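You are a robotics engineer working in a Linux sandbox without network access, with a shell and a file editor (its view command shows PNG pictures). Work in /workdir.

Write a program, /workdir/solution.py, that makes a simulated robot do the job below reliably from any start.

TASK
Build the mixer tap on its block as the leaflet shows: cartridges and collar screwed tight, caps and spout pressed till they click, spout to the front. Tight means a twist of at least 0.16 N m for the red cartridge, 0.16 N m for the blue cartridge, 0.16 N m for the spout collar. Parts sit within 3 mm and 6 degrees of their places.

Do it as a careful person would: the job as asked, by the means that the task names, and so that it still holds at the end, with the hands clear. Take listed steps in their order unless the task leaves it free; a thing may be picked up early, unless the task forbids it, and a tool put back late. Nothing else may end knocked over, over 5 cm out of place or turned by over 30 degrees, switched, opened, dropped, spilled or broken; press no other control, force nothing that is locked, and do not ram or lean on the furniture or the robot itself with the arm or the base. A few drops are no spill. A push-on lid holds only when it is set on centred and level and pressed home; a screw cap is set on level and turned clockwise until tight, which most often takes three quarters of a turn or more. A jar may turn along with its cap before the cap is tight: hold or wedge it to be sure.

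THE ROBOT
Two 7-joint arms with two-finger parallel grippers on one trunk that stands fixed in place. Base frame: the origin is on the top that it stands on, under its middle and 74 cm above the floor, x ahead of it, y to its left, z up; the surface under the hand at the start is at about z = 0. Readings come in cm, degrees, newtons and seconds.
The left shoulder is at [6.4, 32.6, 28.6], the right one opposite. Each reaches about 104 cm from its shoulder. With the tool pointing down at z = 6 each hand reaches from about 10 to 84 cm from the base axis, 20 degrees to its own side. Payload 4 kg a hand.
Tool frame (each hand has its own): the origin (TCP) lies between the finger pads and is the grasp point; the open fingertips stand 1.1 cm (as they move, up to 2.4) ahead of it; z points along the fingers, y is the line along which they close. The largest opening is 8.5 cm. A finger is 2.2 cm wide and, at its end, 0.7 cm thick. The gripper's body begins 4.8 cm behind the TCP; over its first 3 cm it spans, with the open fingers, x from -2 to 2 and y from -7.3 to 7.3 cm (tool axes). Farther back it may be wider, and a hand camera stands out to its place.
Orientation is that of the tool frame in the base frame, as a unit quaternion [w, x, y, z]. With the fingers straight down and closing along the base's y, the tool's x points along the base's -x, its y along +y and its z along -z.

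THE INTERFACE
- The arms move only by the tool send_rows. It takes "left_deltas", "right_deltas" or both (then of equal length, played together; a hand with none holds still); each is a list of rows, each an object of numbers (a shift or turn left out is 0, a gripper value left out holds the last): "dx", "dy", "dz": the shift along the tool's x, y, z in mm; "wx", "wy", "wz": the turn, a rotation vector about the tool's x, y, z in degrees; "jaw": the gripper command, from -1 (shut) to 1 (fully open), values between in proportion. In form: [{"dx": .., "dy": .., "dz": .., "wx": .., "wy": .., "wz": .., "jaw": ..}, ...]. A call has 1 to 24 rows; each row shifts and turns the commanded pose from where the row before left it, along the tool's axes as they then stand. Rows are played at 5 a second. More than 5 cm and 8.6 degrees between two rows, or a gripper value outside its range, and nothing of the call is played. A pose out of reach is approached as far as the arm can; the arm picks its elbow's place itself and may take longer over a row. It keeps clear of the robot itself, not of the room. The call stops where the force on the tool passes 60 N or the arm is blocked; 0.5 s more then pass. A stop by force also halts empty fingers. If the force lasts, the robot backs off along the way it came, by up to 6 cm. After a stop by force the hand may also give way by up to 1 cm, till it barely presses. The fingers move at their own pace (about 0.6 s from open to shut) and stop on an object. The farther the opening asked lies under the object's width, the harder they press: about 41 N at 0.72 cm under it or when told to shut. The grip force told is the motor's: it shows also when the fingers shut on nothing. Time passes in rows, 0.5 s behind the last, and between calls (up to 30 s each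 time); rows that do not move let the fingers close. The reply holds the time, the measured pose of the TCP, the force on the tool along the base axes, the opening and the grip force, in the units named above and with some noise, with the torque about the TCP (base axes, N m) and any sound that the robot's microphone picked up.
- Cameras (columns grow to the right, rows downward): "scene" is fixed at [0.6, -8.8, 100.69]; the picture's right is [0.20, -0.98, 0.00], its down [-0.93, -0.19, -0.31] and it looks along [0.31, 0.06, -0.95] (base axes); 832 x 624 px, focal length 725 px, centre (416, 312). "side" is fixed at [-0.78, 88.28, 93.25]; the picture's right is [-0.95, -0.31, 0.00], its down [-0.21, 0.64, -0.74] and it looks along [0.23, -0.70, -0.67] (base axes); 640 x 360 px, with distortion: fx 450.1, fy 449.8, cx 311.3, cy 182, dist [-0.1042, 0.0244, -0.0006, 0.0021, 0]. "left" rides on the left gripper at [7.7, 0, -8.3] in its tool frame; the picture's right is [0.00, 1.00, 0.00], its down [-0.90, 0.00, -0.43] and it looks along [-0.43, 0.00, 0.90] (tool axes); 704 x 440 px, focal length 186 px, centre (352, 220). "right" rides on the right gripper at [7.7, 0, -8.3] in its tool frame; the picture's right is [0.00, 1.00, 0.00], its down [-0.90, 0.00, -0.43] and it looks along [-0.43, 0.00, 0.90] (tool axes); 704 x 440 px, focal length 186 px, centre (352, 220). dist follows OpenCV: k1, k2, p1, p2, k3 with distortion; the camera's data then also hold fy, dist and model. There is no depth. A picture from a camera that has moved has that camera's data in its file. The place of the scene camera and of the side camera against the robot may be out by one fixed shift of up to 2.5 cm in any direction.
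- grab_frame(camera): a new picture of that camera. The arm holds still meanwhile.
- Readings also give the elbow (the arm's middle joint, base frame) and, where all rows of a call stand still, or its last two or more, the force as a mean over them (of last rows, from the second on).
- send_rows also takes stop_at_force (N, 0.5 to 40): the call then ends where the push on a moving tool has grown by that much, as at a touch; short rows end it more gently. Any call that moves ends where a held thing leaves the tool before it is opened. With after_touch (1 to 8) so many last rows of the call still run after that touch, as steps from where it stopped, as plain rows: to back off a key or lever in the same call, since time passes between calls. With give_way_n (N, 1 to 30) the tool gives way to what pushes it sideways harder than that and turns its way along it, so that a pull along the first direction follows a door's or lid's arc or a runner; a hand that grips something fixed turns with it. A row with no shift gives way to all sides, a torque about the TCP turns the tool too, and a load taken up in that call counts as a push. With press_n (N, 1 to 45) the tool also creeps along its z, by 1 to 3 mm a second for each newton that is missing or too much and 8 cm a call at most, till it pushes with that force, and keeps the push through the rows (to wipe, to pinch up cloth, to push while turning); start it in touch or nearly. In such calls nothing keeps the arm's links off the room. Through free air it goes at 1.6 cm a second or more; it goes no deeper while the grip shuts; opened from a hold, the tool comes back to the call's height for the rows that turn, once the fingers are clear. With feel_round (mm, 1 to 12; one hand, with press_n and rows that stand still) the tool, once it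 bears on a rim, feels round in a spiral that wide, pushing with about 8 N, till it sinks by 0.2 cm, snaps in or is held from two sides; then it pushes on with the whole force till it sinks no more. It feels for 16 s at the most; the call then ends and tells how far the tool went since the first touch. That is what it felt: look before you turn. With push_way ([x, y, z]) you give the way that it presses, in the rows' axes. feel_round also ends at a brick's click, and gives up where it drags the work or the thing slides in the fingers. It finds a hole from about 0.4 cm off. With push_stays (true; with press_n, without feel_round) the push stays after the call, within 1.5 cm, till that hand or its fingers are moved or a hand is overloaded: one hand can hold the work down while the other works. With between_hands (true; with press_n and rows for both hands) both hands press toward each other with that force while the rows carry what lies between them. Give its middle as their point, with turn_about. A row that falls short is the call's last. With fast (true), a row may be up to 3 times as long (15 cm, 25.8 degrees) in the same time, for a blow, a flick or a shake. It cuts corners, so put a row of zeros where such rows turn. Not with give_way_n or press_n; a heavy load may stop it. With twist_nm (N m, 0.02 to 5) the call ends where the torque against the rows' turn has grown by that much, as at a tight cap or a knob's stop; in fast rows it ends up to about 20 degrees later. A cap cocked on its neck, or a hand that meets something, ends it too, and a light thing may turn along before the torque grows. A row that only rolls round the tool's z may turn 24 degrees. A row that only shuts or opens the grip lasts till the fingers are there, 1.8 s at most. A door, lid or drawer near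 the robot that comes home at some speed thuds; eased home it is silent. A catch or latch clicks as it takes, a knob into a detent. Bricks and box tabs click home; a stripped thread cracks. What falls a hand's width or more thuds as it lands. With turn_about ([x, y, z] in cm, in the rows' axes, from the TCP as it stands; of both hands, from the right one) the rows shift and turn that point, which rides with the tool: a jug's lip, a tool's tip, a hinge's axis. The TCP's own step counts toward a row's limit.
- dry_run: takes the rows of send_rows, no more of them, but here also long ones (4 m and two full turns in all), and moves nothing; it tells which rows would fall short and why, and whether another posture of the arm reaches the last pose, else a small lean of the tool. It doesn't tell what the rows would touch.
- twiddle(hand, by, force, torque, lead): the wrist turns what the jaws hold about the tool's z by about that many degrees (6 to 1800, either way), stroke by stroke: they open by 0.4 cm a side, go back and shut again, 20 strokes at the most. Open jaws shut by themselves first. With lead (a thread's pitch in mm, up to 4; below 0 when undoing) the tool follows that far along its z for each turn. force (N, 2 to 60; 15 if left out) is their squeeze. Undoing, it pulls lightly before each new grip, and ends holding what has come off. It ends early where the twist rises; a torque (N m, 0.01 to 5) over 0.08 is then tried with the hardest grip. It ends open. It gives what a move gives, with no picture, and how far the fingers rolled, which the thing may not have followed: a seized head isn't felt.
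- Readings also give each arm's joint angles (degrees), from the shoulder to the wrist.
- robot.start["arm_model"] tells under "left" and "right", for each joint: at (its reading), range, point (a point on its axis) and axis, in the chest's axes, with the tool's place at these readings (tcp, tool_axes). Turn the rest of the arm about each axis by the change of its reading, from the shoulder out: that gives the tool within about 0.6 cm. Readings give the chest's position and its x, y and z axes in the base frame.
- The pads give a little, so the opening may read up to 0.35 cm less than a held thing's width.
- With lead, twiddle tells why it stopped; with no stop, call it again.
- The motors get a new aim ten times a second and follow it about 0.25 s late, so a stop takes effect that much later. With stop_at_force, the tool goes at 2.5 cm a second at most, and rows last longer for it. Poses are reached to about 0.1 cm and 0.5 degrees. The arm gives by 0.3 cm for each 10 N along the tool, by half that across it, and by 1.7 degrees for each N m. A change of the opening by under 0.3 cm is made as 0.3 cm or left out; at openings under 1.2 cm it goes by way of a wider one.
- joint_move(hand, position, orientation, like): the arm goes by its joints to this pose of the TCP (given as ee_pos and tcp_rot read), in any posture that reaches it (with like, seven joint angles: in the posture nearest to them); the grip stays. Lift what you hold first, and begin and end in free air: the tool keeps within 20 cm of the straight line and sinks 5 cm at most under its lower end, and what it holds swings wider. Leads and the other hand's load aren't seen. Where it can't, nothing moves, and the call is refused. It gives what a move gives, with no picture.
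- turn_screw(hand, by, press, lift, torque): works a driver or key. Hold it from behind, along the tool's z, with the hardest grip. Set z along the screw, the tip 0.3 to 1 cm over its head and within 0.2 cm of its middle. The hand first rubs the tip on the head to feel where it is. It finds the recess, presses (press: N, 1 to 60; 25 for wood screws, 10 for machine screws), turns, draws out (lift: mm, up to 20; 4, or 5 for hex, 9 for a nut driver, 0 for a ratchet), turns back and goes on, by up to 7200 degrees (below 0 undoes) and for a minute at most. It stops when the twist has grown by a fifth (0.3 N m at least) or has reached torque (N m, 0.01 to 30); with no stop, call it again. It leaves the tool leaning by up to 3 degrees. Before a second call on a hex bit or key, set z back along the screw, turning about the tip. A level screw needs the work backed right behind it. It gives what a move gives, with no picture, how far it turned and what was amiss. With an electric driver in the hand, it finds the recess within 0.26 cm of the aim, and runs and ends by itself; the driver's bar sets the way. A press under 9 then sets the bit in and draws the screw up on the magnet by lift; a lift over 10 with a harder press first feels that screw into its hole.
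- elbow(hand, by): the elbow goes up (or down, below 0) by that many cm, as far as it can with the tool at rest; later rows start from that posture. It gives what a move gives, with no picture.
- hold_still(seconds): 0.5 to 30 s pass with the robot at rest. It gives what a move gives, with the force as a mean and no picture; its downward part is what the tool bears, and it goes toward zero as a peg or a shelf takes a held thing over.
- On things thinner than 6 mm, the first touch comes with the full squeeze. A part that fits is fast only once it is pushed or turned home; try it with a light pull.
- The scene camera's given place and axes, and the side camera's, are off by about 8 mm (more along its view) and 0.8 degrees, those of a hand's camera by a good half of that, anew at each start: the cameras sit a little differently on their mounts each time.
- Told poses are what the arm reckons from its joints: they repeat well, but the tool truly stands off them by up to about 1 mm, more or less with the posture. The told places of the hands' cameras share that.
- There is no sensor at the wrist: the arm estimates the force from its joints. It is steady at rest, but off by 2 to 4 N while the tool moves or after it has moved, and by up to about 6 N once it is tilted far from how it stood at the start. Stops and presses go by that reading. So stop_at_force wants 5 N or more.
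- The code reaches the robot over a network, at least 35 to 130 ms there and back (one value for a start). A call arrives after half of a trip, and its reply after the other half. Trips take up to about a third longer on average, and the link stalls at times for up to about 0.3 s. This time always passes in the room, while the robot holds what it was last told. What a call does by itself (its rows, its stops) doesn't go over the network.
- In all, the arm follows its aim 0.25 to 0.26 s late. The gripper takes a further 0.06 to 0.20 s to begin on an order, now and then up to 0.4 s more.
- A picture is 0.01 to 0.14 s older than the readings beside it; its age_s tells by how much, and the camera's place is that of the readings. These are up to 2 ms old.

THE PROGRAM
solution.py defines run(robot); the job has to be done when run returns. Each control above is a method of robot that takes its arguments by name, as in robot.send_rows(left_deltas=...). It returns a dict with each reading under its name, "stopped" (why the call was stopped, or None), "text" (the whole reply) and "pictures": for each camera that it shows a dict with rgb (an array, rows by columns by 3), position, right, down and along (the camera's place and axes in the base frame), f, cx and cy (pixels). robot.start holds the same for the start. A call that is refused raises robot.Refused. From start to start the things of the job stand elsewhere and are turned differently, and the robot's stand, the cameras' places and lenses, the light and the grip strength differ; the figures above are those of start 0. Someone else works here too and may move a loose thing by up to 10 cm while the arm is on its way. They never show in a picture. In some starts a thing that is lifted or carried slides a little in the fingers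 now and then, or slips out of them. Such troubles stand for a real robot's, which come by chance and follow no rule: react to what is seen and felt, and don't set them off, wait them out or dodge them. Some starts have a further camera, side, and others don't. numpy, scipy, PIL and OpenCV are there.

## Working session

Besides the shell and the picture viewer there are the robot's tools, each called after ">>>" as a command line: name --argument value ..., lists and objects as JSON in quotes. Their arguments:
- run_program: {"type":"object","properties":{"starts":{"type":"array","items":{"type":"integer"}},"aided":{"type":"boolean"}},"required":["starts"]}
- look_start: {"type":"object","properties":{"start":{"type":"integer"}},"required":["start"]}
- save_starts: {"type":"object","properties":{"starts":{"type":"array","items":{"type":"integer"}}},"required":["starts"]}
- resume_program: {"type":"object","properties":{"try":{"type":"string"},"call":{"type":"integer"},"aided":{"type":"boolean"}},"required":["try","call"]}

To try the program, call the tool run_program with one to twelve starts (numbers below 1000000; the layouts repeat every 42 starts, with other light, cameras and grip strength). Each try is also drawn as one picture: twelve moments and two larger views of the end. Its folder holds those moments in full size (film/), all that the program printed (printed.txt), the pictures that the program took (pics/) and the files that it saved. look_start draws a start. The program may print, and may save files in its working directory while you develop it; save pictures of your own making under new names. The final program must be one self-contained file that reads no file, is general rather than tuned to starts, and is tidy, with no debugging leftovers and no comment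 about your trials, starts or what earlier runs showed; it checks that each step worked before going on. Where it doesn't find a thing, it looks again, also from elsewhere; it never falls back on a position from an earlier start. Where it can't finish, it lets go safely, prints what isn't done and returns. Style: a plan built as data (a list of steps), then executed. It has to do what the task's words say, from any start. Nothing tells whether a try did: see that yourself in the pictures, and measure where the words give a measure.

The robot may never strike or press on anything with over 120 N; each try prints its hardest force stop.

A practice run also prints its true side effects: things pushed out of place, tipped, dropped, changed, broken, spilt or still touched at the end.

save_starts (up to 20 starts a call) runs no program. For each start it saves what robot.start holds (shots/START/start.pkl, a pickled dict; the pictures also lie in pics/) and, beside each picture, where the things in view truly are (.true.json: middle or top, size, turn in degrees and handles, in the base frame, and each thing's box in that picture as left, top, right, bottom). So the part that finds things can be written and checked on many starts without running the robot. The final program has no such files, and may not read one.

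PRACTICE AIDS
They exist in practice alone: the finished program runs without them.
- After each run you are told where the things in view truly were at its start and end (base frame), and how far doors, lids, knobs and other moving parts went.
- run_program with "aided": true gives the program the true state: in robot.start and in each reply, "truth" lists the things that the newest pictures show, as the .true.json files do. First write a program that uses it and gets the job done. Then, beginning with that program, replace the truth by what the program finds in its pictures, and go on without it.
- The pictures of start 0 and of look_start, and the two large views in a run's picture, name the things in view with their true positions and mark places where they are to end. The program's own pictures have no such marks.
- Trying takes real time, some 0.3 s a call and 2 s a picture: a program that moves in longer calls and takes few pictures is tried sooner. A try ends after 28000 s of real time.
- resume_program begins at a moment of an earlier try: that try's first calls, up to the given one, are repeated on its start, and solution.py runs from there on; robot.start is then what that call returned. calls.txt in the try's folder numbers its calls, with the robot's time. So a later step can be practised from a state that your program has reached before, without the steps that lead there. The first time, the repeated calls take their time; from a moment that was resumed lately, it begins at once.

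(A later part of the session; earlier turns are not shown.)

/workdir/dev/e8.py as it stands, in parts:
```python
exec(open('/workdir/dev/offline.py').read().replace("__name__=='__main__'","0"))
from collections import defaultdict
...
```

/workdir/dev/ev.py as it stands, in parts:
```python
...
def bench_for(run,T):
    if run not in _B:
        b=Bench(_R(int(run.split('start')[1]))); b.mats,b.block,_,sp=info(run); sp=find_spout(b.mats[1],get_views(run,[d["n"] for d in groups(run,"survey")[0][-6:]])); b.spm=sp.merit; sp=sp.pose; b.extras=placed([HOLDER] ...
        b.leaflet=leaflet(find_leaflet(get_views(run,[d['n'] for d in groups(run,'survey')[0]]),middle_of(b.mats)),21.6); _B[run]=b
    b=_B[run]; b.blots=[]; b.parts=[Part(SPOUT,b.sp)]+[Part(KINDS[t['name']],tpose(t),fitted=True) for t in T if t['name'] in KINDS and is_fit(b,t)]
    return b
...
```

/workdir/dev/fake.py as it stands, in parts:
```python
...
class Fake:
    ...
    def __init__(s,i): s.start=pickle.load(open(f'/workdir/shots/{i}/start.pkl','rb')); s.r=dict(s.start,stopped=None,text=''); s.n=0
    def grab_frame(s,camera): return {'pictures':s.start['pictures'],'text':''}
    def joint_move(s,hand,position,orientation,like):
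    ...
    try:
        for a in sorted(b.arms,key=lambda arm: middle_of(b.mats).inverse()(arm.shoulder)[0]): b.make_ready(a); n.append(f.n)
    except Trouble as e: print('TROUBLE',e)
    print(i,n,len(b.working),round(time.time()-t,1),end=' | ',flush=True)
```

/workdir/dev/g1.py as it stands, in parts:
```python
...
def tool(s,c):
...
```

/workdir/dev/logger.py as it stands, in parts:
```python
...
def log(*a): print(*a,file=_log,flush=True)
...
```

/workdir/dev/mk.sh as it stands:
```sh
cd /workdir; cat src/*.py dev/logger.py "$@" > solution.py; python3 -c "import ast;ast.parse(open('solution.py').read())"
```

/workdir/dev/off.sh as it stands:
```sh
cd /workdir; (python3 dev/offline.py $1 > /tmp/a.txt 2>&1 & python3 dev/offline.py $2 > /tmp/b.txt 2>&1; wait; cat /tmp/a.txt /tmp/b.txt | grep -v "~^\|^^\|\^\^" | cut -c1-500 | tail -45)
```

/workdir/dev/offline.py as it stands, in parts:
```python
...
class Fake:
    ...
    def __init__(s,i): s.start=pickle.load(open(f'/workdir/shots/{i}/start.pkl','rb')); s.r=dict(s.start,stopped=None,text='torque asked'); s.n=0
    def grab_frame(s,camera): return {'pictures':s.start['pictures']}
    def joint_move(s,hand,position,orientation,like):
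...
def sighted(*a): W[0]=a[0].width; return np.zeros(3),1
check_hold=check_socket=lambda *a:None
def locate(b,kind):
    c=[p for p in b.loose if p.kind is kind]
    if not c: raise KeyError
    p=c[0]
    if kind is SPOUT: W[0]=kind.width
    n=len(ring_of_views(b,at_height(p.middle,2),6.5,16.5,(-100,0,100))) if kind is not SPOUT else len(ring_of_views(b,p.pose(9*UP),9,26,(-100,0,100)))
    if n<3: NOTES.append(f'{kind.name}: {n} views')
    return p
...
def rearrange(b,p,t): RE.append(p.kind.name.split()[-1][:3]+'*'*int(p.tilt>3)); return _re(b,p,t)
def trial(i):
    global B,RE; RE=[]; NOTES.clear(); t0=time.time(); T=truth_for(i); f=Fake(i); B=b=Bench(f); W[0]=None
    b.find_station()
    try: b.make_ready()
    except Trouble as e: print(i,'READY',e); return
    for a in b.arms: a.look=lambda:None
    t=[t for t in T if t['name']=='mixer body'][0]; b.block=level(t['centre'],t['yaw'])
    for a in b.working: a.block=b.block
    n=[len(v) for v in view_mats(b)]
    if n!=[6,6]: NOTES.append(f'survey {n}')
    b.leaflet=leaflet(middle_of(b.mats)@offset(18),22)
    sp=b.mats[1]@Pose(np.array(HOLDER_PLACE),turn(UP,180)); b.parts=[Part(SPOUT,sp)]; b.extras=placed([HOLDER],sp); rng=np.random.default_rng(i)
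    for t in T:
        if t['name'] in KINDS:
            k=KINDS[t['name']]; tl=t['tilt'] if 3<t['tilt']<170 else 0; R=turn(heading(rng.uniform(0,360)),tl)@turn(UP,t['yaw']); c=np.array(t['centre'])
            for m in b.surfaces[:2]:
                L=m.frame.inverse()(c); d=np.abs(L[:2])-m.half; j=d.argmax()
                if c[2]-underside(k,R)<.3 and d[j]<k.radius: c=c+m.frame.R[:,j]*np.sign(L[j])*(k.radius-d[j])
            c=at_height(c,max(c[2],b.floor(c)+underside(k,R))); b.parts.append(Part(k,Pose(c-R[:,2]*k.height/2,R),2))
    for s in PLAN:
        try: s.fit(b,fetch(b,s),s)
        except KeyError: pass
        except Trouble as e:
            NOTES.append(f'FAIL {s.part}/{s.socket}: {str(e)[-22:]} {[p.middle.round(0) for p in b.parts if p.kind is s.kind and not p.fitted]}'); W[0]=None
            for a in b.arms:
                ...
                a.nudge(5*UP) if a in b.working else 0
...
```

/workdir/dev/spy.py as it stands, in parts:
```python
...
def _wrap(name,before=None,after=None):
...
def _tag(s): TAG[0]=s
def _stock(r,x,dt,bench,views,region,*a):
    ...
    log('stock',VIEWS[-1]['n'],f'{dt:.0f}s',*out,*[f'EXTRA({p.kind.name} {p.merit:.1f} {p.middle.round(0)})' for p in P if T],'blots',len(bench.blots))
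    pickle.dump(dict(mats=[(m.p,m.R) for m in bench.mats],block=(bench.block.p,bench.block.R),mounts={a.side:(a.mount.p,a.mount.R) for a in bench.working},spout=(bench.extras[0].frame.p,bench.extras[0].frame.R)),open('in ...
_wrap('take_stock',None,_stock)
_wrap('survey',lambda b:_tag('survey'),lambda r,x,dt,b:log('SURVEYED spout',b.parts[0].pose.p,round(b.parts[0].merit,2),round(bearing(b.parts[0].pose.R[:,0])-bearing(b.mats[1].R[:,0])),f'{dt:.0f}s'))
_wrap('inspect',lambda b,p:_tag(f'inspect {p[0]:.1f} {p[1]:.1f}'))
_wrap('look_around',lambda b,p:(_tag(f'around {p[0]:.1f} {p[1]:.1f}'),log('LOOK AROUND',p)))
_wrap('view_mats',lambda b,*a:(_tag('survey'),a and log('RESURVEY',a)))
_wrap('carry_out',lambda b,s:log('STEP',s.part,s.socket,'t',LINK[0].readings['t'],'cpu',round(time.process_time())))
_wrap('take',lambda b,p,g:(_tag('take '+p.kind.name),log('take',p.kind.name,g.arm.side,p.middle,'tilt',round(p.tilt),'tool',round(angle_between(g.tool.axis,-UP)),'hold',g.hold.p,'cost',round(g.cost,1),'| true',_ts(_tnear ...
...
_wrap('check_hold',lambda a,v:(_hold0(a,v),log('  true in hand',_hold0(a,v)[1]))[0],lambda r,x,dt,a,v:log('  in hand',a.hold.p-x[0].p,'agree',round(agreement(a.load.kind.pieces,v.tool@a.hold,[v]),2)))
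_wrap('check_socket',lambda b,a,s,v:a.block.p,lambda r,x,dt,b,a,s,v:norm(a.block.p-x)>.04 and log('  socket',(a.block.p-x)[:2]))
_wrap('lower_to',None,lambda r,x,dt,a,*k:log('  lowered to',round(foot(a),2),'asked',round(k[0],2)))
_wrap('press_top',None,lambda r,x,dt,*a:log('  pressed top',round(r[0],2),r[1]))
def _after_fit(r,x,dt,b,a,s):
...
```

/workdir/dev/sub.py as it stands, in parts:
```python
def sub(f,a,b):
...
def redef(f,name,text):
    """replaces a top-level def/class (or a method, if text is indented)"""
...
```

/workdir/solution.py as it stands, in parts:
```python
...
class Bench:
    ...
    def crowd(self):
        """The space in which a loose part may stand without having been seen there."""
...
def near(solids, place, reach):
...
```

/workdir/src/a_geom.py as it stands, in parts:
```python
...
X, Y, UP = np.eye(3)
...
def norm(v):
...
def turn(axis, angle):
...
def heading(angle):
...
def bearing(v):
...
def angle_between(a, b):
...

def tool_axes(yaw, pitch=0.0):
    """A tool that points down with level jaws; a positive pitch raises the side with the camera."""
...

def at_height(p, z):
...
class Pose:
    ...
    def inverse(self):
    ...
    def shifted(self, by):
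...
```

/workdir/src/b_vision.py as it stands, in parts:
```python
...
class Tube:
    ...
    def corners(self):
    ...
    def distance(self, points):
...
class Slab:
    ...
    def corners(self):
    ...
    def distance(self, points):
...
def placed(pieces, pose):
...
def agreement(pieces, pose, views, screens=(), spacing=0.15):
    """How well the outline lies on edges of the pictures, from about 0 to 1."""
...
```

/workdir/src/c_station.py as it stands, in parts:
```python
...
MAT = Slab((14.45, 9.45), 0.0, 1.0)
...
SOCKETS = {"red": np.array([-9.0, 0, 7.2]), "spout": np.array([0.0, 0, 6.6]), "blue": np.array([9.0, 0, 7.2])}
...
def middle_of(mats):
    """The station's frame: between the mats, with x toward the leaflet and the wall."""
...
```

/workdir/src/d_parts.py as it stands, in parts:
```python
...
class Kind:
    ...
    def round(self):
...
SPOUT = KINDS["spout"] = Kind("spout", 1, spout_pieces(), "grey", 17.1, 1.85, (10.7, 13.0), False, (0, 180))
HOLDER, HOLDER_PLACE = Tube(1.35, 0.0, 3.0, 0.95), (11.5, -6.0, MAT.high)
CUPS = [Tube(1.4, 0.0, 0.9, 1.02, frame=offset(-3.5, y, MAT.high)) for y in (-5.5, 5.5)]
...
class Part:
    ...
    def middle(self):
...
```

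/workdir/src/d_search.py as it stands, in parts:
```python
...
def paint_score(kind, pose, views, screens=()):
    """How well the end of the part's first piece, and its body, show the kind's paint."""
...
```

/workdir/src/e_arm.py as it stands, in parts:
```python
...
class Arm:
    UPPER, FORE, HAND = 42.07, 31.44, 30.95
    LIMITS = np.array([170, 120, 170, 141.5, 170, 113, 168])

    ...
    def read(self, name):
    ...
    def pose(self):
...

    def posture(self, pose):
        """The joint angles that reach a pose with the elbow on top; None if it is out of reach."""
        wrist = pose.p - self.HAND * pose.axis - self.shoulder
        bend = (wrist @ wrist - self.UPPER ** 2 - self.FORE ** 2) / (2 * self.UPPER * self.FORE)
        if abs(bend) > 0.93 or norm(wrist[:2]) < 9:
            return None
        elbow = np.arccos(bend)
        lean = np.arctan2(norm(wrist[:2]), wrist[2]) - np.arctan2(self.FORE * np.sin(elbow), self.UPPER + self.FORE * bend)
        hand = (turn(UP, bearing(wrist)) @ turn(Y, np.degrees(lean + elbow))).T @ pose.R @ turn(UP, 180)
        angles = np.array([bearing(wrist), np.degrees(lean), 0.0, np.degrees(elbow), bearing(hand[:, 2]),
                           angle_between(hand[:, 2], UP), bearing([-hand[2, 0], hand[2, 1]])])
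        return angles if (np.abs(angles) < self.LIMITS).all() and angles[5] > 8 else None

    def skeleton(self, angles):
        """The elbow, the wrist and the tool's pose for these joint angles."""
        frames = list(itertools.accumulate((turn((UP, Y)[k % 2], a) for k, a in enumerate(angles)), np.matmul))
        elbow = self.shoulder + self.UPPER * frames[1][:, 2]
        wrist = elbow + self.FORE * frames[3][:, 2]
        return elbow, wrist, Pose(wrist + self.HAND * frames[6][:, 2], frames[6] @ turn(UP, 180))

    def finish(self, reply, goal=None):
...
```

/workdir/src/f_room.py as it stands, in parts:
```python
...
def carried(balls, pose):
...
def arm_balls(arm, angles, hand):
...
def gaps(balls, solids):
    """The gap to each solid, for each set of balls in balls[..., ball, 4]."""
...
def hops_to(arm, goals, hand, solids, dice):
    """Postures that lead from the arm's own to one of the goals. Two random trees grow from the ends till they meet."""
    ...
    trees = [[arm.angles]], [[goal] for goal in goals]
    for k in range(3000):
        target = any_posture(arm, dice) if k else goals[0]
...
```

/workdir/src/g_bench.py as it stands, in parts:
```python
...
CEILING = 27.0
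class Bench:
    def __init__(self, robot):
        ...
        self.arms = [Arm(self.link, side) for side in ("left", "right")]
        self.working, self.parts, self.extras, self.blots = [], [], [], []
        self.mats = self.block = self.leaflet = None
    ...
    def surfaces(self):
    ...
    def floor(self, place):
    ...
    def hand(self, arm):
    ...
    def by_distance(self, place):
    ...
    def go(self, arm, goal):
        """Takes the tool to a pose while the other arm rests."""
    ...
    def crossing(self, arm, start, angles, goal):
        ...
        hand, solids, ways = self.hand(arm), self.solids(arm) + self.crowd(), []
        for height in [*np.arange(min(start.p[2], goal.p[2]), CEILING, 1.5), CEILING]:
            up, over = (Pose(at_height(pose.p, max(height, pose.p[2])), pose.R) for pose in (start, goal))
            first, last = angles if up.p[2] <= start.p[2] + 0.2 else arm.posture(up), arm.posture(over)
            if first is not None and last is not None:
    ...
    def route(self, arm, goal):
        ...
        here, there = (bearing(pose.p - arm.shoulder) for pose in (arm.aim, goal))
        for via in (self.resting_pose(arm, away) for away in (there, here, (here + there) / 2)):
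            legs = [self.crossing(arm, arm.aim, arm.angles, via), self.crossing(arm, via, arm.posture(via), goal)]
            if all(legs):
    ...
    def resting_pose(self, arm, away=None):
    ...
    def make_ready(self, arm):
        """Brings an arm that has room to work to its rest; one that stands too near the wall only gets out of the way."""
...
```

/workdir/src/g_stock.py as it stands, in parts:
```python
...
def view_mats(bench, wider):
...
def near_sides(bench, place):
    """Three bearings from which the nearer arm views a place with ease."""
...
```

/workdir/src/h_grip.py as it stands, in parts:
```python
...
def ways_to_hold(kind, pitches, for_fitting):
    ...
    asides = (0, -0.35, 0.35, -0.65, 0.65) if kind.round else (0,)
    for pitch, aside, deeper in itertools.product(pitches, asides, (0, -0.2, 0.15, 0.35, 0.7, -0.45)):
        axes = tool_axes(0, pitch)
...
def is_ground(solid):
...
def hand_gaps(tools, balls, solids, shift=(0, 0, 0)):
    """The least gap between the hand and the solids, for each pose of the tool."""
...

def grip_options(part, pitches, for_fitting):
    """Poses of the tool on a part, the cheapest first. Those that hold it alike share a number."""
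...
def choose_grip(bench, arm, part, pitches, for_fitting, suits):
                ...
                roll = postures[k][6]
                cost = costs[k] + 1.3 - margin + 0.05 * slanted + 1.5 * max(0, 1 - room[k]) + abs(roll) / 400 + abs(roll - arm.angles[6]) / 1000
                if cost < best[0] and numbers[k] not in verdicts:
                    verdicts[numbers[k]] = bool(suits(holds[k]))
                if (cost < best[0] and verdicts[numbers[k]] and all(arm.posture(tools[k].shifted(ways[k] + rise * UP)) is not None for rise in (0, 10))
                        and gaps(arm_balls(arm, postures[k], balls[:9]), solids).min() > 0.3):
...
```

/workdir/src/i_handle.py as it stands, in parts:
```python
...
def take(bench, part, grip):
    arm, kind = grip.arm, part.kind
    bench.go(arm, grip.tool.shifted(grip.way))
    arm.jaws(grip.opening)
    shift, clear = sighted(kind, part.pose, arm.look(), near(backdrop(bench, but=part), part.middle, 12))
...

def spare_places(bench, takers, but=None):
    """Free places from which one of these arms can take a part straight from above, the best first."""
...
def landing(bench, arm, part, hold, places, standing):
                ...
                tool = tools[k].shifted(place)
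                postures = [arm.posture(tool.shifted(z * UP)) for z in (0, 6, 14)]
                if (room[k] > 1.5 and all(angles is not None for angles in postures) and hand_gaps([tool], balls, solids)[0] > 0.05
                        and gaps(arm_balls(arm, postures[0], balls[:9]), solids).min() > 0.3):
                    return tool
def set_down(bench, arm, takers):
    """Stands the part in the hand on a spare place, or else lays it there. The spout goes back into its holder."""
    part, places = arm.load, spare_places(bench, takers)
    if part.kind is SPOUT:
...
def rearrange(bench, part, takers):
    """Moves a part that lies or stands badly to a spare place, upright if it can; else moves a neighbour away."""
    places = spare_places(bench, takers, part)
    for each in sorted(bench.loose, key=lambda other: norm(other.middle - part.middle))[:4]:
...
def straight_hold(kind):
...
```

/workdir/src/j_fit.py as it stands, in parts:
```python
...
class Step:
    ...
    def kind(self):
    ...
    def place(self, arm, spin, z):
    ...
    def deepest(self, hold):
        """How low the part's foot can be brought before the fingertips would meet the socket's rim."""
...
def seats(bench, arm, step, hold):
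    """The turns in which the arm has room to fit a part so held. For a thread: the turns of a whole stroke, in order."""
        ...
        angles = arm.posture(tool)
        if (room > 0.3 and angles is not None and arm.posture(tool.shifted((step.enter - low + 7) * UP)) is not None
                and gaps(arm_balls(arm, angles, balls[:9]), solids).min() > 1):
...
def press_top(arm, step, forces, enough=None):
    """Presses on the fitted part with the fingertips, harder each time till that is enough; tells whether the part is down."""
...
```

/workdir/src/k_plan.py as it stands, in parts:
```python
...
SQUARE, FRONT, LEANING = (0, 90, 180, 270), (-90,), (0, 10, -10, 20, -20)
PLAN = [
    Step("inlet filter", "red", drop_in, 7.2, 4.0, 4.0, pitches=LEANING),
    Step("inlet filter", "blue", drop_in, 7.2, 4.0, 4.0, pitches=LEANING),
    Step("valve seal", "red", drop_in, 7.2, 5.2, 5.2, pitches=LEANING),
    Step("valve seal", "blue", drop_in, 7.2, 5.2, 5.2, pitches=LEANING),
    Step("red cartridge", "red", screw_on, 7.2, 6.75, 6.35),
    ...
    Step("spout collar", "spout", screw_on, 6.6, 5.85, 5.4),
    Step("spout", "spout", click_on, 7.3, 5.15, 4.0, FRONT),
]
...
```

```bash
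cd /workdir && python3 - <<'E'
exec(open('dev/sub.py').read())
sub('f_room',"for k in range(3000):","for k in range(8000):")
f='/workdir/dev/offline.py'
sub(f,"return {'pictures':s.start['pictures']}","return {'pictures':s.start['pictures'],'text':''}")
sub(f,"check_hold=check_socket=lambda *a:None","check_hold=check_socket=lies_in_bore=lambda *a:True\n_pt=press_top\ndef press_top(*a): _pt(*a); return True\ndef _press(s,*a,**k): s.link.clicks+=1\nArm.press=_press")
sub(f,"6.5,16.5,(-100,0,100))","6.5,16.5,near_sides(b,p.middle))")
sub(f,"9,26,(-100,0,100))","9,26,near_sides(b,p.pose.p))")
sub(f,"    try: b.make_ready()\n","    try:\n        for a in sorted(b.arms,key=lambda arm: middle_of(b.mats).inverse()(arm.shoulder)[0]): b.make_ready(a)\n")
sub(f,"view_mats(b)]","view_mats(b,0)]")
sub(f,"b.extras=placed([HOLDER],sp);","b.extras=placed([HOLDER],sp)+[placed([c],m)[0] for c,m in zip(CUPS,b.mats)];")
f='/workdir/dev/spy.py'
sub(f,"spout=(bench.extras[0].frame.p,bench.extras[0].frame.R)","spout=[(p.pose.p,p.pose.R) for p in bench.parts if p.kind is SPOUT][0]")
sub(f,"_wrap('survey',lambda b:_tag('survey'),lambda r,x,dt,b:log(","_wrap('survey',lambda b,*a:_tag('survey'),lambda r,x,dt,b,*a:log(")
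sub(f,"lambda b,*a:(_tag('survey'),a and log('RESURVEY',a))","lambda b,a:(_tag('survey'),a and log('RESURVEY',a))")
sub(f,"_wrap('carry_out'","_wrap('attempt'")
sub(f,"log('  pressed top',round(r[0],2),r[1]))","log('  pressed top',r))\n_wrap('pin_down',lambda b,p,v:_tag(f'pin {p.middle[0]:.1f} {p.middle[1]:.1f}'))\n_wrap('locate_spout',lambda b:_tag('spout'),lambda r,x,dt,b:log('spout',r.pose.p,round(r.tilt,1),round(bearing(r.pose.R[:,0])-bearing(b.mats[1].R[:,0]),1),round(r.merit,2)))\n_wrap('retake',lambda *a:log('RETAKE'))\n_ag,_ps=agreement,paint_score; _last=[0]\ndef agreement(*a,**k): _last[0]=_ag(*a,**k); return _last[0]\ndef paint_score(*a,**k): _last[0]=_ps(*a,**k); return _last[0]\n_wrap('lies_in_bore',lambda b,a,s:_tag('bore '+s.part+' '+s.socket),lambda r,x,dt,*a:log('  in bore',r,round(_last[0],2)))")
sub(f,"lambda r,x,dt,b,a,s,v:norm(a.block.p-x)>.04 and log('  socket',(a.block.p-x)[:2]))","lambda r,x,dt,b,a,s,v:(norm(a.block.p-x)>.04 or not r) and log('  socket',r,(a.block.p-x)[:2],round(_last[0],2)))")
E
timeout 570 sh dev/off.sh "0 1 3 4" "5 35 45"
```

```text
0 | 2 | 22s | 436 | shr cap
1 | 2 | 20s | 475 | han* cap sea* bus*
3 | 1 | 81s | 676 | car* car car car car car car shr shr shr shr shr shr sea* spo spo spo spo spo spo | FAIL blue cartridge/blue:  taken as it has to be [array([ 51., -37.,   3.])] | FAIL chrome shroud/blue:  taken as it has to be [array([ 41., -61.,   3.])] | spout: 2 views | FAIL spout/spout:  taken as it has to be [array([ 72., -50.,  10.])]
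4 | 2 | 20s | 456 | sea* han* cap
5 | 2 | 30s | 499 | car* shr* shr* cap sea*
35 | 1 | 26s | 451 | shr* shr* han* sea* bus* spo | spout: 2 views | FAIL spout/spout:  way to take the spout [array([ 77., -39.,  10.])]
45 | 1 | 70s | 668 | car* car car car car car car shr shr shr shr shr shr sea* spo spo spo spo spo spo | FAIL blue cartridge/blue:  taken as it has to be [array([ 51., -36.,   3.])] | FAIL chrome shroud/blue:  taken as it has to be [array([ 42., -61.,   3.])] | spout: 2 views | FAIL spout/spout:  taken as it has to be [array([ 72., -49.,  10.])]
```

```bash
cd /workdir && python3 - <<'E'
exec(open('dev/sub.py').read())
f='/workdir/dev/offline.py'
sub(f,"def trial(i):\n","def setup(i,quick=True):\n")
sub(f,"    for s in PLAN:\n","    return b,f\ndef trial(i):\n    t0=time.time(); b,f=setup(i)\n    for s in PLAN:\n")
sub(f,"def setup(","_h=hops_to\ndef hops_to(arm,goals,*a): return goals[:1]\ndef setup(")
E
cat > /tmp/q.py <<'E'
__name__='x'
exec(open('/workdir/dev/offline.py').read())
for i in (3,35,45):
    b,f=setup(i); a=b.working[0]; st=middle_of(b.mats)
    print(i,a.shoulder,[norm((b.block(s)-a.shoulder)[:2]).round(1) for s in SOCKETS.values()],'spout',norm((b.parts[0].pose.p-a.shoulder)[:2]),st.inverse()(b.parts[0].pose.p))
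    for s in (PLAN[5],PLAN[7],PLAN[-1]):
        hold=straight_hold(s.kind); low=s.deepest(hold)
        print(s,[None if (q:=a.posture(s.place(a,sp,z)@hold.inverse())) is None else q.round(0).tolist() for sp in s.spins[::18] for z in (low,s.enter+7)], seats(b,a,s,hold))
    O=grip_options(b.parts[0],(0,),True); print([(round(c,1),n,a.posture(t) is not None) for c,t,h,n in O], O[0][1].p)
E
python3 /tmp/q.py
```

```text
3 [  6.01 -32.98  28.58] [np.float64(34.0), np.float64(27.0), np.float64(21.6)] spout 67.8849759462687 [ 11.59 -34.8    1.  ]
blue cartridge (blue socket) [None, [-15.0, -1.0, 0.0, 136.0, 0.0, 46.0, -62.0], None, [-15.0, -1.0, 0.0, 136.0, 0.0, 46.0, 118.0]] []
chrome shroud (blue socket) [None, [-15.0, -8.0, 0.0, 127.0, 0.0, 61.0, -62.0], None, [-15.0, -8.0, 0.0, 127.0, 0.0, 61.0, 118.0]] []
spout (spout socket) [[2.0, 7.0, 0.0, 129.0, 0.0, 45.0, 45.0], [2.0, -3.0, 0.0, 116.0, 0.0, 67.0, 45.0]] [-90]
[(np.float64(0.1), (0, 0), True), (np.float64(0.3), (1, 0), True), (np.float64(0.5), (2, 0), True), (np.float64(1.1), (0, 180), True), (np.float64(1.3), (1, 180), True), (np.float64(1.5), (2, 180), True)] [ 71.83 -49.59  14.14]
35 [  6.   -33.    28.57] [np.float64(29.4), np.float64(30.2), np.float64(33.5)] spout 70.90552784790056 [ 10.34 -34.97   1.  ]
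blue cartridge (blue socket) [[15.0, 23.0, 0.0, 124.0, 0.0, 33.0, 119.0], [15.0, 14.0, 0.0, 118.0, 0.0, 48.0, 119.0], [15.0, 23.0, 0.0, 124.0, 0.0, 33.0, -61.0], [15.0, 14.0, 0.0, 118.0, 0.0, 48.0, -61.0]] [190, 180, 170, 160, 150, 140, 130, 120, 110, 100, 90, 80, 70, 60, 50, 40]
chrome shroud (blue socket) [[15.0, 24.0, 0.0, 125.0, 0.0, 31.0, 119.0], [15.0, 8.0, 0.0, 111.0, 0.0, 61.0, 119.0], [15.0, 24.0, 0.0, 125.0, 0.0, 31.0, -61.0], [15.0, 8.0, 0.0, 111.0, 0.0, 61.0, -61.0]] [50, 60, 70, 80, 90, 40, 100, 110, 120, 30, 130, 20, 140, 10, 150, 0, 160, 350, 170, 340, 180, 330, 190, 320, 200, 210, 220, 230, 240, 250, 260, 270, 280]
spout (spout socket) [[-1.0, 10.0, 0.0, 124.0, 0.0, 46.0, -167.0], [-1.0, 2.0, 0.0, 111.0, 0.0, 67.0, -167.0]] [-90]
[(np.float64(0.1), (0, 0), False), (np.float64(0.3), (1, 0), False), (np.float64(0.5), (2, 0), False), (np.float64(1.1), (0, 180), False), (np.float64(1.3), (1, 180), False), (np.float64(1.5), (2, 180), False)] [ 76.65 -38.97  14.14]
45 [  6.   -33.01  28.57] [np.float64(34.0), np.float64(27.0), np.float64(21.6)] spout 68.25273861505302 [ 11.59 -34.8    1.  ]
blue cartridge (blue socket) [None, [-15.0, -1.0, 0.0, 136.0, 0.0, 46.0, -62.0], None, [-15.0, -1.0, 0.0, 136.0, 0.0, 46.0, 118.0]] []
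chrome shroud (blue socket) [None, [-15.0, -8.0, 0.0, 127.0, 0.0, 61.0, -62.0], None, [-15.0, -8.0, 0.0, 127.0, 0.0, 61.0, 118.0]] []
spout (spout socket) [[2.0, 7.0, 0.0, 129.0, 0.0, 45.0, 45.0], [2.0, -3.0, 0.0, 116.0, 0.0, 67.0, 45.0]] [-90]
[(np.float64(0.1), (0, 0), True), (np.float64(0.3), (1, 0), True), (np.float64(0.5), (2, 0), True), (np.float64(1.1), (0, 180), True), (np.float64(1.3), (1, 180), True), (np.float64(1.5), (2, 180), True)] [ 72.33 -49.09  14.14]
```

```bash
cd /workdir && python3 - <<'E'
exec(open('dev/sub.py').read())
sub('e_arm',"[170, 120, 170, 141.5, 170, 113, 168]","[170, 120, 170, 144.2, 170, 113, 168]")
sub('h_grip',"(0, -0.2, 0.15, 0.35, 0.7, -0.45)","(0, -0.2, 0.15, 0.35, 0.7, -0.45, -1.1)")
sub('h_grip',"for rise in (0, 10))","for rise in (0, 10 - kind.headroom))")
sub('k_plan',"4.0, FRONT),","4.0, FRONT, (0, 8, -8, 15, -15)),")
E
timeout 570 sh dev/off.sh "3 2 6 7 8 9 10 11 12 13 14 15 16 17 18 19 20 21" "35 22 23 24 25 26 27 28 29 30 31 32 33 34 37 38 39 40 41 78"
```

```text
3 | 1 | 20s | 399 | car* sea* | spout: 2 views
2 | 2 | 20s | 452 | car han cap
6 | 2 | 38s | 547 | fil* sea* car* car* shr han cap cap | cross handle: 1 views | blue index cap: 1 views
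7 | 2 | 34s | 523 | fil shr* shr* shr* cap sea* bus*
8 | 2 | 26s | 479 | shr* shr han* cap | cross handle: 1 views | blue index cap: 1 views
9 | 2 | 23s | 428 | shr* shr* spo | FAIL spout/spout:  way to take the spout [array([ 45., -31.,  10.])]
10 | 2 | 22s | 459 | shr* shr bus*
11 | 2 | 26s | 495 | sea* sea* han* cap sea*
12 | 2 | 19s | 465 | fil* sea* han* bus*
13 | 2 | 17s | 434 | han cap
14 | 2 | 24s | 492 | fil* sea* car* shr bus*
15 | 2 | 21s | 455 | shr* han* cap bus* spo | FAIL spout/spout:  way to take the spout [array([ 44., -39.,  10.])]
16 | 2 | 25s | 604 | fil* car shr han han han han han han cap sea* | FAIL cross handle/blue:  taken as it has to be [array([15., -3.,  1.])]
17 | 2 | 16s | 441 | cap bus*
18 | 2 | 17s | 472 | car* cap sea* bus*
19 | 2 | 19s | 501 | sea* sea* han cap sea* bus*
20 | 2 | 22s | 473 | sea* sea* cap sea* | inlet filter: 1 views
21 | 2 | 19s | 459 | sea* shr* cap
35 | 1 | 22s | 450 | shr* shr* han* sea* bus* | spout: 2 views
22 | 2 | 22s | 464 | shr* han* cap
23 | 2 | 23s | 476 | shr* han* han cap | valve seal: 1 views | row unreachable left [ 9. 13.  3.]
24 | 2 | 17s | 396 | sea*
25 | 2 | 21s | 432 | shr bus*
26 | 2 | 32s | 475 | fil* shr* shr* shr* cap bus* | FAIL chrome shroud/blue: there is no clear way [array([11., 12.,  2.])]
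27 | 2 | 21s | 451 | fil* cap bus*
28 | 2 | 25s | 522 | fil* sea* sea* shr* cap sea*
29 | 2 | 19s | 421 | fil* han*
30 | 2 | 21s | 450 | sea han* bus*
31 | 2 | 33s | 528 | fil* car shr* shr* shr han
32 | 2 | 19s | 503 | fil* han cap sea* bus* | row unreachable left [18. 10.  3.] | row unreachable left [14.  9.  3.]
33 | 2 | 16s | 428 | cap sea*
34 | 2 | 18s | 463 | sea* han* cap
37 | 2 | 21s | 532 | fil* sea* shr* han* cap bus*
38 | 2 | 20s | 460 | sea cap sea* | FAIL chrome shroud/blue: there is no clear way [array([ 26., -31.,   4.])]
39 | 2 | 23s | 482 | car shr cap sea*
40 | 2 | 43s | 520 | sea* sea* sea* sea* sea* sea* sea* bus* | FAIL valve seal/blue:  taken as it has to be [array([ 53., -28.,   1.])]
41 | 2 | 27s | 547 | fil* sea* shr* shr* han* cap bus*
78 | 2 | 20s | 458 | shr* sea* bus* | row unreachable left [17.  7.  5.]
```

```bash
cd /workdir && cat > /tmp/q.py <<'E'
__name__='x'
exec(open('/workdir/dev/offline.py').read())
for i in (9,15):
    b,f=setup(i); st=middle_of(b.mats); sp=b.parts[0]; a=b.by_distance(sp.middle)[0]
    print(i,a.shoulder,'spout',norm((sp.pose.p-a.shoulder)[:2]),[norm((b.block.p-a.shoulder)[:2]) for a in b.arms])
    O=grip_options(sp,(0,),True); print([(round(c,1),n,a.posture(t)) for c,t,h,n in O if n[0]==0])
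    s=PLAN[-1]
    for c,t,h,n in O:
        if n[0]==0: print(n,[a.posture(s.place(a,-90,4)@h.inverse()) for a in b.arms],[a.posture(t) for a in b.arms])
for i in (16,40):
    b,f=setup(i)
    print(i,[[norm((b.block(s)-a.shoulder)[:2]).round(1) for s in SOCKETS.values()] for a in b.arms],b.block(SOCKETS['blue']))
    s=PLAN[9 if i==16 else 3]
    for a in b.arms: print([seats(b,a,s,straight_hold(s.kind))],[a.posture(s.place(a,sp,s.home)@straight_hold(s.kind).inverse()) for sp in SQUARE])
E
python3 /tmp/q.py; V=1 python3 dev/offline.py 26 38 40 16| cut -c1-260
```

```text
9 [  6.01 -33.    28.58] spout 38.83054952309916 [np.float64(35.73449453959017), np.float64(42.94827237503274)]
[(np.float64(0.1), (0, 0), array([  3.1 ,  23.15,   0.  , 111.7 ,   0.  ,  45.15,   5.1 ])), (np.float64(1.1), (0, 180), None)]
(0, 0) [array([-53.43,  16.76,   0.  , 114.59,   0.  ,  48.65,  62.57]), None] [None, array([  3.1 ,  23.15,   0.  , 111.7 ,   0.  ,  45.15,   5.1 ])]
(0, 180) [array([ -53.43,   16.76,    0.  ,  114.59,    0.  ,   48.65, -117.43]), array([ 60.28,  24.82,   0.  , 101.63,   0.  ,  53.56,  -3.72])] [None, None]
15 [  6.01 -33.    28.6 ] spout 38.72532770064632 [np.float64(43.619767307953396), np.float64(32.11672617188744)]
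[(np.float64(0.1), (0, 0), array([ -8.76,  23.06,   0.  , 111.9 ,   0.  ,  45.03,  -6.76])), (np.float64(1.1), (0, 180), None)]
(0, 0) [array([-65.21,  25.58,   0.  , 100.36,   0.  ,  54.05,  56.79]), None] [None, array([ -8.76,  23.06,   0.  , 111.9 ,   0.  ,  45.03,  -6.76])]
(0, 180) [array([ -65.21,   25.58,    0.  ,  100.36,    0.  ,   54.05, -123.21]), array([ 55.29,  12.67,   0.  , 120.61,   0.  ,  46.72,  -2.71])] [None, None]
16 [[np.float64(49.5), np.float64(51.3), np.float64(54.5)], [np.float64(37.7), np.float64(28.7), np.float64(19.7)]] [ 20.41 -19.6    7.2 ]
[[180, 270, 90, 0]] [array([ -74.67,   41.7 ,    0.  ,   80.69,    0.  ,   57.61, -160.67]), array([-74.67,  41.7 ,   0.  ,  80.69,   0.  ,  57.61, 109.33]), array([-74.67,  41.7 ,   0.  ,  80.69,   0.  ,  57.61,  19.33]), array([-74.67,  41.7 ,   0.  ,  80.69,   0.  ,  57.61, -70.67])]
[[]] [None, None, None, None]
40 [[np.float64(54.9), np.float64(54.2), np.float64(55.0)], [np.float64(39.0), np.float64(30.1), np.float64(21.2)]] [ 22.38 -19.49   7.2 ]
[[260, 270, 250, 280, 240, 290, 230, 300, 220, 310, 210, 320, 200, 330, 190, 340, 180, 350, 170, 0, 160, 10, 150, 20, 140, 30, 130, 40, 120, 50, 110, 60, 100]] [array([-72.68,  45.53,   0.  ,  81.92,   0.  ,  52.55, -99.68]), None, array([-72.68,  45.53,   0.  ,  81.92,   0.  ,  52.55,  80.32]), array([-72.68,  45.53,   0.  ,  81.92,   0.  ,  52.55,  -9.68])]
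[[]] [None, None, None, None]
  moved inlet filter right [23.71 28.74  1.06] -> [11.01 11.76  0.6 ] pitch 40
  moved chrome shroud left [28.9  31.9   2.05] -> [26.09  2.13  2.8 ] pitch 50
  moved chrome shroud right [  9.4 -47.6   2.1] -> [11.01 11.76  2.1 ] pitch -120
  noway left [ 6. 14. 13.] [ 9. 11.  8.] [(-0.6, 9, [0.0, 0.0, 12.0], '24/33'), [False, True], [False, True]]
  moved blue index cap right [ 18.7 -46.    1.7] -> [24.31  4.33  0.65] pitch -20
  moved spout bush left [20.79 22.14  1.33] -> [24.31  4.33  0.8 ] pitch 0
26 | 2 | 30s | 475 | fil* shr* shr* shr* cap bus* | FAIL chrome shroud/blue: there is no clear way [array([11., 12.,  2.])]
  moved valve seal left [19.58 36.82  0.5 ] -> [ 10.38 -11.88   0.5 ] pitch -30
  noway left [ 25. -31.  11.] [35. -5. 20.] [(-1.6, 82, [30.0, -26.0, 0.0], '0/9'), (-2.0, 83, [35.0, -33.0, 1.0], '1/11'), [True, False]]
  moved red index cap left [24.8 38.6  1.7] -> [ 10.38 -11.88   0.65] pitch -10
  moved spout seal left [50.2  26.4   1.02] -> [ 10.38 -11.88   0.5 ] pitch 0
38 | 2 | 21s | 460 | sea cap sea* | FAIL chrome shroud/blue: there is no clear way [array([ 26., -31.,   4.])]
  moved valve seal right [16.35 14.88  0.94] -> [14.35 11.35  0.5 ] pitch 70
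  moved cross handle right [ 45.8 -32.1   1.9] -> [18.02 -4.35  0.9 ] pitch 0
  moved blue cartridge right [ 34.6 -35.3   4. ] -> [29.53  0.88  2.95] pitch 0
  moved chrome shroud right [ 25.7 -38.6   3.8] -> [14.77  7.37  2.8 ] pitch -10
  moved blue index cap right [ 26.4 -46.5   1.7] -> [45.44  2.55  0.65] pitch 0
  moved blue index cap left [45.44  2.55  0.65] -> [ 12.68 -10.94   0.65] pitch 0
  moved blue cartridge left [29.53  0.88  2.95] -> [29.53  0.88  2.95] pitch 0
  moved spout bush left [39.65  8.14  1.33] -> [14.35 11.35  0.8 ] pitch -30
40 | 2 | 44s | 520 | sea* sea* sea* sea* sea* sea* sea* bus* | FAIL valve seal/blue:  taken as it has to be [array([ 53., -28.,   1.])]
  moved inlet filter right [ 48.03 -40.13   1.06] -> [14.92 -2.83  0.6 ] pitch -60
  moved blue cartridge right [ 28.5 -39.    4. ] -> [14.92 -2.83  2.95] pitch -10
  moved chrome shroud right [ 28.7 -45.    3.8] -> [19.06  1.03  2.8 ] pitch 0
  moved cross handle right [ 17.7 -36.6   1.9] -> [14.92 -2.83  0.9 ] pitch -30
  moved cross handle right [14.92 -2.83  0.9 ] -> [14.92 -2.83  0.9 ] pitch -10
  moved cross handle right [14.92 -2.83  0.9 ] -> [14.92 -2.83  0.9 ] pitch -10
  moved cross handle right [14.92 -2.83  0.9 ] -> [14.92 -2.83  0.9 ] pitch -10
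  moved cross handle right [14.92 -2.83  0.9 ] -> [14.92 -2.83  0.9 ] pitch -10
  moved cross handle right [14.92 -2.83  0.9 ] -> [14.92 -2.83  0.9 ] pitch -10
  moved blue index cap right [ 20.3 -49.5   1.7] -> [13.41 11.23  0.65] pitch -10
  moved spout seal left [38.   24.5   1.14] -> [15.34  9.16  0.5 ] pitch 0
16 | 2 | 25s | 604 | fil* car shr han han han han han han cap sea* | FAIL cross handle/blue:  taken as it has to be [array([15., -3.,  1.])]
```

```bash
cd /workdir && python3 - <<'E'
exec(open('dev/sub.py').read())
redef('e_arm','posture','''    def posture(self, pose):
        """The joint angles that reach a pose with the elbow on top, or a little aside where the hand can't roll
        far enough; None if it is out of reach."""
        wrist = pose.p - self.HAND * pose.axis - self.shoulder
        bend = (wrist @ wrist - self.UPPER ** 2 - self.FORE ** 2) / (2 * self.UPPER * self.FORE)
        if abs(bend) > 0.93 or norm(wrist[:2]) < 9:
            return None
        elbow = np.degrees(np.arccos(bend))
        lean = angle_between(wrist, UP) - bearing(self.UPPER * X + self.FORE * heading(elbow))
        for swivel in (0, 18, -18):
            upper = turn(wrist, swivel) @ turn(UP, bearing(wrist)) @ turn(Y, lean)
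            angles = np.array([*(ball_joint(upper) if swivel else (bearing(wrist), lean, 0)), elbow,
                               *ball_joint((upper @ turn(Y, elbow)).T @ pose.R @ turn(UP, 180))])
            within = np.abs(angles) < self.LIMITS
            if not within[:6].all() or angles[5] < 8:
                break
            if within[6]:
                return angles
        return None
''')
sub('a_geom','def tool_axes(','''def ball_joint(R):
    """The turns about z, y and z that make up a rotation."""
    return bearing(R[:, 2]), np.degrees(np.arccos(min(max(R[2, 2], -1), 1))), bearing([-R[2, 0], R[2, 1]])


def tool_axes(''')
sub('j_fit',"""        if (room > 0.3 and angles is not None and arm.posture""","""        if angles is None or angles[2] and step.fit is screw_on:
            continue
        if (room > 0.3 and arm.posture""")
sub('h_grip',"""all(arm.posture(tools[k].shifted(ways[k] + rise * UP)) is not None for rise in (0, 10 - kind.headroom))
                        and""","""reaches_over(arm, tools[k].shifted(ways[k]))
                        and""")
sub('h_grip',"def grip_options(",'''def reaches_over(arm, tool):
    return all(arm.posture(tool.shifted(rise * UP)) is not None for rise in (0, max(20 - tool.p[2], 0)))


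def grip_options(''')
sub('h_grip',"""+ abs(roll - arm.angles[6]) / 1000
""","""+ abs(roll - arm.angles[6]) / 1000
                cost += 0.6 * sum(norm(tool.p - tools[k].p) < 2 and np.trace(tool.R.T @ tools[k].R) > 2.6 for tool in bench.grips_tried)
""")
sub('g_bench',"self.working, self.parts, self.extras, self.blots = [], [], [], []","self.working, self.parts, self.extras, self.blots, self.grips_tried = [], [], [], [], []")
sub('i_handle',"""    bench.go(arm, grip.tool.shifted(grip.way))
""","""    bench.grips_tried.append(grip.tool)
    bench.go(arm, grip.tool.shifted(grip.way))
""")
redef('i_handle','spare_places','''def spare_places(bench, part, takers):
    """Free places, other than the part's own, from which one of these arms can take it straight from above; the best first."""
    station = middle_of(bench.mats)
    half = norm(bench.mats[0].p - station.p) + MAT.half[1]
    places = station([[x, y, 0] for x in np.arange(-24, 14, 2.0) for y in np.arange(-half, half, 2.0)])
    solids = [solid for solid in bench.solids(but=part) if not is_ground(solid)]
    room = np.min([solid.distance(places + 1.5 * UP) for solid in solids] + [norm(places - blot) - 2 for blot in bench.blots]
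                  + [norm(places - part.middle)], axis=0)
    leeway = np.min([solid.distance(places + 14 * UP) for solid in solids if solid.corners()[:, 2].max() > 13], axis=0)
    edge = np.min([np.abs(replace(slab, low=-50, high=50).distance(places)) for slab in bench.surfaces[:2]], axis=0)
    reach = np.min([np.abs(norm((places - arm.shoulder)[:, :2]) - 45) for arm in takers], axis=0)
    order = np.argsort(reach / 8 - np.minimum(room, 8) - np.minimum(leeway, 16) / 2)
    return [at_height(places[k], bench.floor(places[k])) for k in order if room[k] > 5 and edge[k] > 3.2 and reach[k] < 19]
''')
sub('i_handle',"part, places = arm.load, spare_places(bench, takers)","part, places = arm.load, spare_places(bench, arm.load, takers)")
sub('i_handle',"places = spare_places(bench, takers, part)","places = spare_places(bench, part, takers)")
sub('i_handle',"""                postures = [arm.posture(tool.shifted(z * UP)) for z in (0, 6, 14)]
                if (room[k] > 1.5 and all(angles is not None for angles in postures) and hand_gaps([tool], balls, solids)[0] > 0.05
                        and gaps(arm_balls(arm, postures[0], balls[:9]), solids).min() > 0.3):""","""                if (room[k] > 1.5 and reaches_over(arm, tool) and hand_gaps([tool], balls, solids)[0] > 0.05
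                        and gaps(arm_balls(arm, arm.posture(tool), balls[:9]), solids).min() > 0.3):""")
E
cat > /tmp/q.py <<'E'
__name__='x'
exec(open('/workdir/dev/offline.py').read())
b,f=setup(40); st=middle_of(b.mats)
for p in b.parts: print(p.kind.name,b.mats[1].inverse()(p.middle),round(p.tilt)) if p.middle[1]<0 else 0
print(st.inverse()(b.mats[1].p))
E
python3 /tmp/q.py; sh dev/off.sh "9 15 16" "26 38 40"
```

```text
spout [11.5  -6.    9.55] 0
inlet filter [14.33 -0.5   1.6 ] 0
valve seal [15.75  9.2   0.94] 90
chrome shroud [-12.19   1.68   3.8 ] 0
cross handle [8.48 6.05 1.9 ] 0
blue cartridge [-2.99  4.04  4.  ] 0
blue index cap [-12.32  -6.25   1.7 ] 0
[  0.25 -28.68   0.  ]
9 | 2 | 24s | 449 | shr* shr* cap
15 | 2 | 22s | 463 | shr* han* cap bus* | FAIL spout/spout: there is no clear way [array([ 44., -39.,  10.])]
16 | 2 | 25s | 498 | fil* car shr han cap sea*
26 | 2 | 34s | 532 | fil* car shr* shr* shr* cap bus*
38 | 2 | 23s | 429 | sea cap sea* | FAIL chrome shroud/blue: there is no clear way [array([ 26., -31.,   4.])]
40 | 2 | 48s | 512 | sea* sea* sea* sea* sea* sea* sea* bus* | FAIL valve seal/blue:  taken as it has to be [array([ 53., -28.,   1.])]
```

View /workdir/shots/40/pics/000_scene.png

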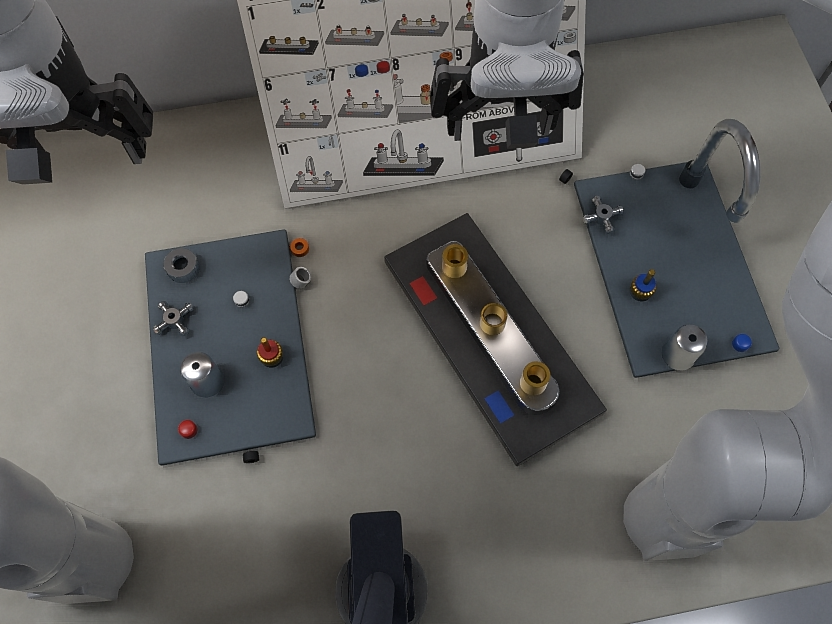

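```bash
cd /workdir && (V=1 python3 dev/offline.py 15 > /tmp/a.txt & V=1 python3 dev/offline.py 38 > /tmp/b.txt; wait; grep -h noway /tmp/a.txt /tmp/b.txt | cut -c1-260)
```

```text
  noway right [ 44. -39.  22.] [24. -7. 23.] [(-1.3, 27, [32.0, -11.0, 10.0], '20/28'), (-1.3, 27, [32.0, -11.0, 10.0], '20/28'), (-1.0, 57, [32.0, -11.0, 11.0], '20/28')]
  noway left [ 25. -31.  11.] [35. -5. 20.] [(-1.6, 82, [30.0, -26.0, 0.0], '0/9'), (-2.0, 83, [35.0, -33.0, 1.0], '1/11'), [True, False]]
```

```bash
cd /workdir && python3 - <<'E'
exec(open('dev/sub.py').read())
sub('g_bench',"""        for via in (self.resting_pose(arm, away) for away in (there, here, (here + there) / 2)):
            legs =""","""        vias = [self.resting_pose(arm, away) for away in (there, here, (here + there) / 2)]
        vias += [Pose(at_height(arm.shoulder + 45 * heading(away), 24), pose.R) for away, pose in ((here, arm.aim), (there, goal))]
        for via in (via for via in vias if arm.posture(via) is not None):
            legs =""")
sub('g_bench',"for height in [*np.arange(min(start.p[2], goal.p[2]), CEILING, 1.5), CEILING]:","for height in np.arange(min(start.p[2], goal.p[2], CEILING), CEILING + 6, 1.5):")
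sub('g_bench',"""            first, last = angles if up.p[2] <= start.p[2] + 0.2 else arm.posture(up), arm.posture(over)""","""            first, last = angles if up.p[2] <= start.p[2] + 0.2 else arm.posture(up), arm.posture(over)""")
E
(V=1 python3 dev/offline.py 15 > /tmp/a.txt & V=1 python3 dev/offline.py 38 > /tmp/b.txt; wait; grep -hv moved /tmp/a.txt /tmp/b.txt | cut -c1-260)
```

```text
15 | 2 | 23s | 469 | shr* han* cap bus*
  noway left [ 25. -31.  11.] [35. -5. 20.] [(-1.6, 82, [30.0, -26.0, 0.0], '0/9'), (-2.0, 83, [35.0, -33.0, 1.0], '1/11'), [True, False]]
38 | 2 | 23s | 429 | sea cap sea* | FAIL chrome shroud/blue: there is no clear way [array([ 26., -31.,   4.])]
```

```bash
cd /workdir && python3 - <<'E'
exec(open('dev/sub.py').read())
redef('h_grip','reaches_over','''def reaches_over(bench, arm, tool, part):
    """Whether the arm can also lift a part from there, high enough to carry it off."""
    by_the_spout = part.kind is not SPOUT and near(bench.crowd()[2:], at_height(tool.p, 10), 6)
    return all(arm.posture(tool.shifted(rise * UP)) is not None for rise in (0, max((25 if by_the_spout else 20) - tool.p[2], 0)))
''')
sub('h_grip',"reaches_over(arm, tools[k].shifted(ways[k]))","reaches_over(bench, arm, tools[k].shifted(ways[k]), part)")
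sub('i_handle',"reaches_over(arm, tool)","reaches_over(bench, arm, tool, part)")
E
sh dev/off.sh "38 3" "35 40"; sh dev/mk.sh dev/spy.py; python3 -m pyflakes solution.py 2>&1 | head
```

```text
38 | 2 | 23s | 429 | sea cap sea* | FAIL chrome shroud/blue: there is no clear way [array([ 26., -31.,   4.])]
3 | 1 | 17s | 359 | car* sea* | FAIL red cartridge/red:  place is out of reach [array([ 28., -11.,   3.])] | spout: 2 views
35 | 1 | 22s | 449 | shr* shr* han* sea* bus* | spout: 2 views
40 | 2 | 45s | 512 | sea* sea* sea* sea* sea* sea* sea* bus* | FAIL valve seal/blue:  taken as it has to be [array([ 53., -28.,   1.])]
python3.13: No module named pyflakes
```

```bash
cd /workdir && python3 - <<'E'
exec(open('dev/sub.py').read())
sub('h_grip',"for rise in (0, max((25 if by_the_spout else 20) - tool.p[2], 0)))","for rise in np.arange(0, max((26 if by_the_spout else 21) - tool.p[2], 1), 2))")
E
cat > /tmp/q.py <<'E'
__name__='x'
exec(open('/workdir/dev/offline.py').read())
_r=Bench.route
def route(s,a,g):
    try: return _r(s,a,g)
    except NoWay:
        h=s.hand(a); C=s.crowd()
        print(a.aim.p,a.angles,C[2].distance(a.aim.p),C[2].frame.p,bearing(C[2].frame.R[:,0]))
        for z in range(11,30,2):
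            P=Pose(at_height(a.aim.p,z),a.aim.R); print(z,a.posture(P),gaps(carried(h,P),C))
        raise
Bench.route=route
trial(38)
E
python3 /tmp/q.py
```

```text
[ 25.43 -30.77  10.66] [-73.05  59.7    0.    45.43   0.    74.87 -18.05] 1.9044327580216986 [ 35.14 -33.13   1.  ] 174.0
11 [-73.05  59.53   0.    45.15   0.    75.31 -18.05] [38.67 -2.56 -1.19]
13 [-73.05  58.63   0.    43.37   0.    78.   -18.05] [39.11 -0.56 -1.19]
15 [-73.05  57.89   0.    41.27   0.    80.84 -18.05] [39.64  1.44 -1.19]
17 [-73.05  57.33   0.    38.79   0.    83.88 -18.05] [40.27  3.44 -0.77]
19 [-73.05  56.97   0.    35.88   0.    87.14 -18.05] [40.97  5.44 -0.77]
21 [-73.05  56.88   0.    32.43   0.    90.68 -18.05] [41.63  7.44 -0.72]
23 [-73.05  57.13   0.    28.26   0.    94.61 -18.05] [42.27  9.44 -0.72]
25 [-73.05  57.89   0.    22.97   0.    99.14 -18.05] [42.83 11.44  0.32]
27 None [43.48 13.44  2.11]
29 None [44.2  15.44  4.02]
38 | 2 | 21s | 429 | sea cap sea* | FAIL chrome shroud/blue: there is no clear way [array([ 26., -31.,   4.])]
```

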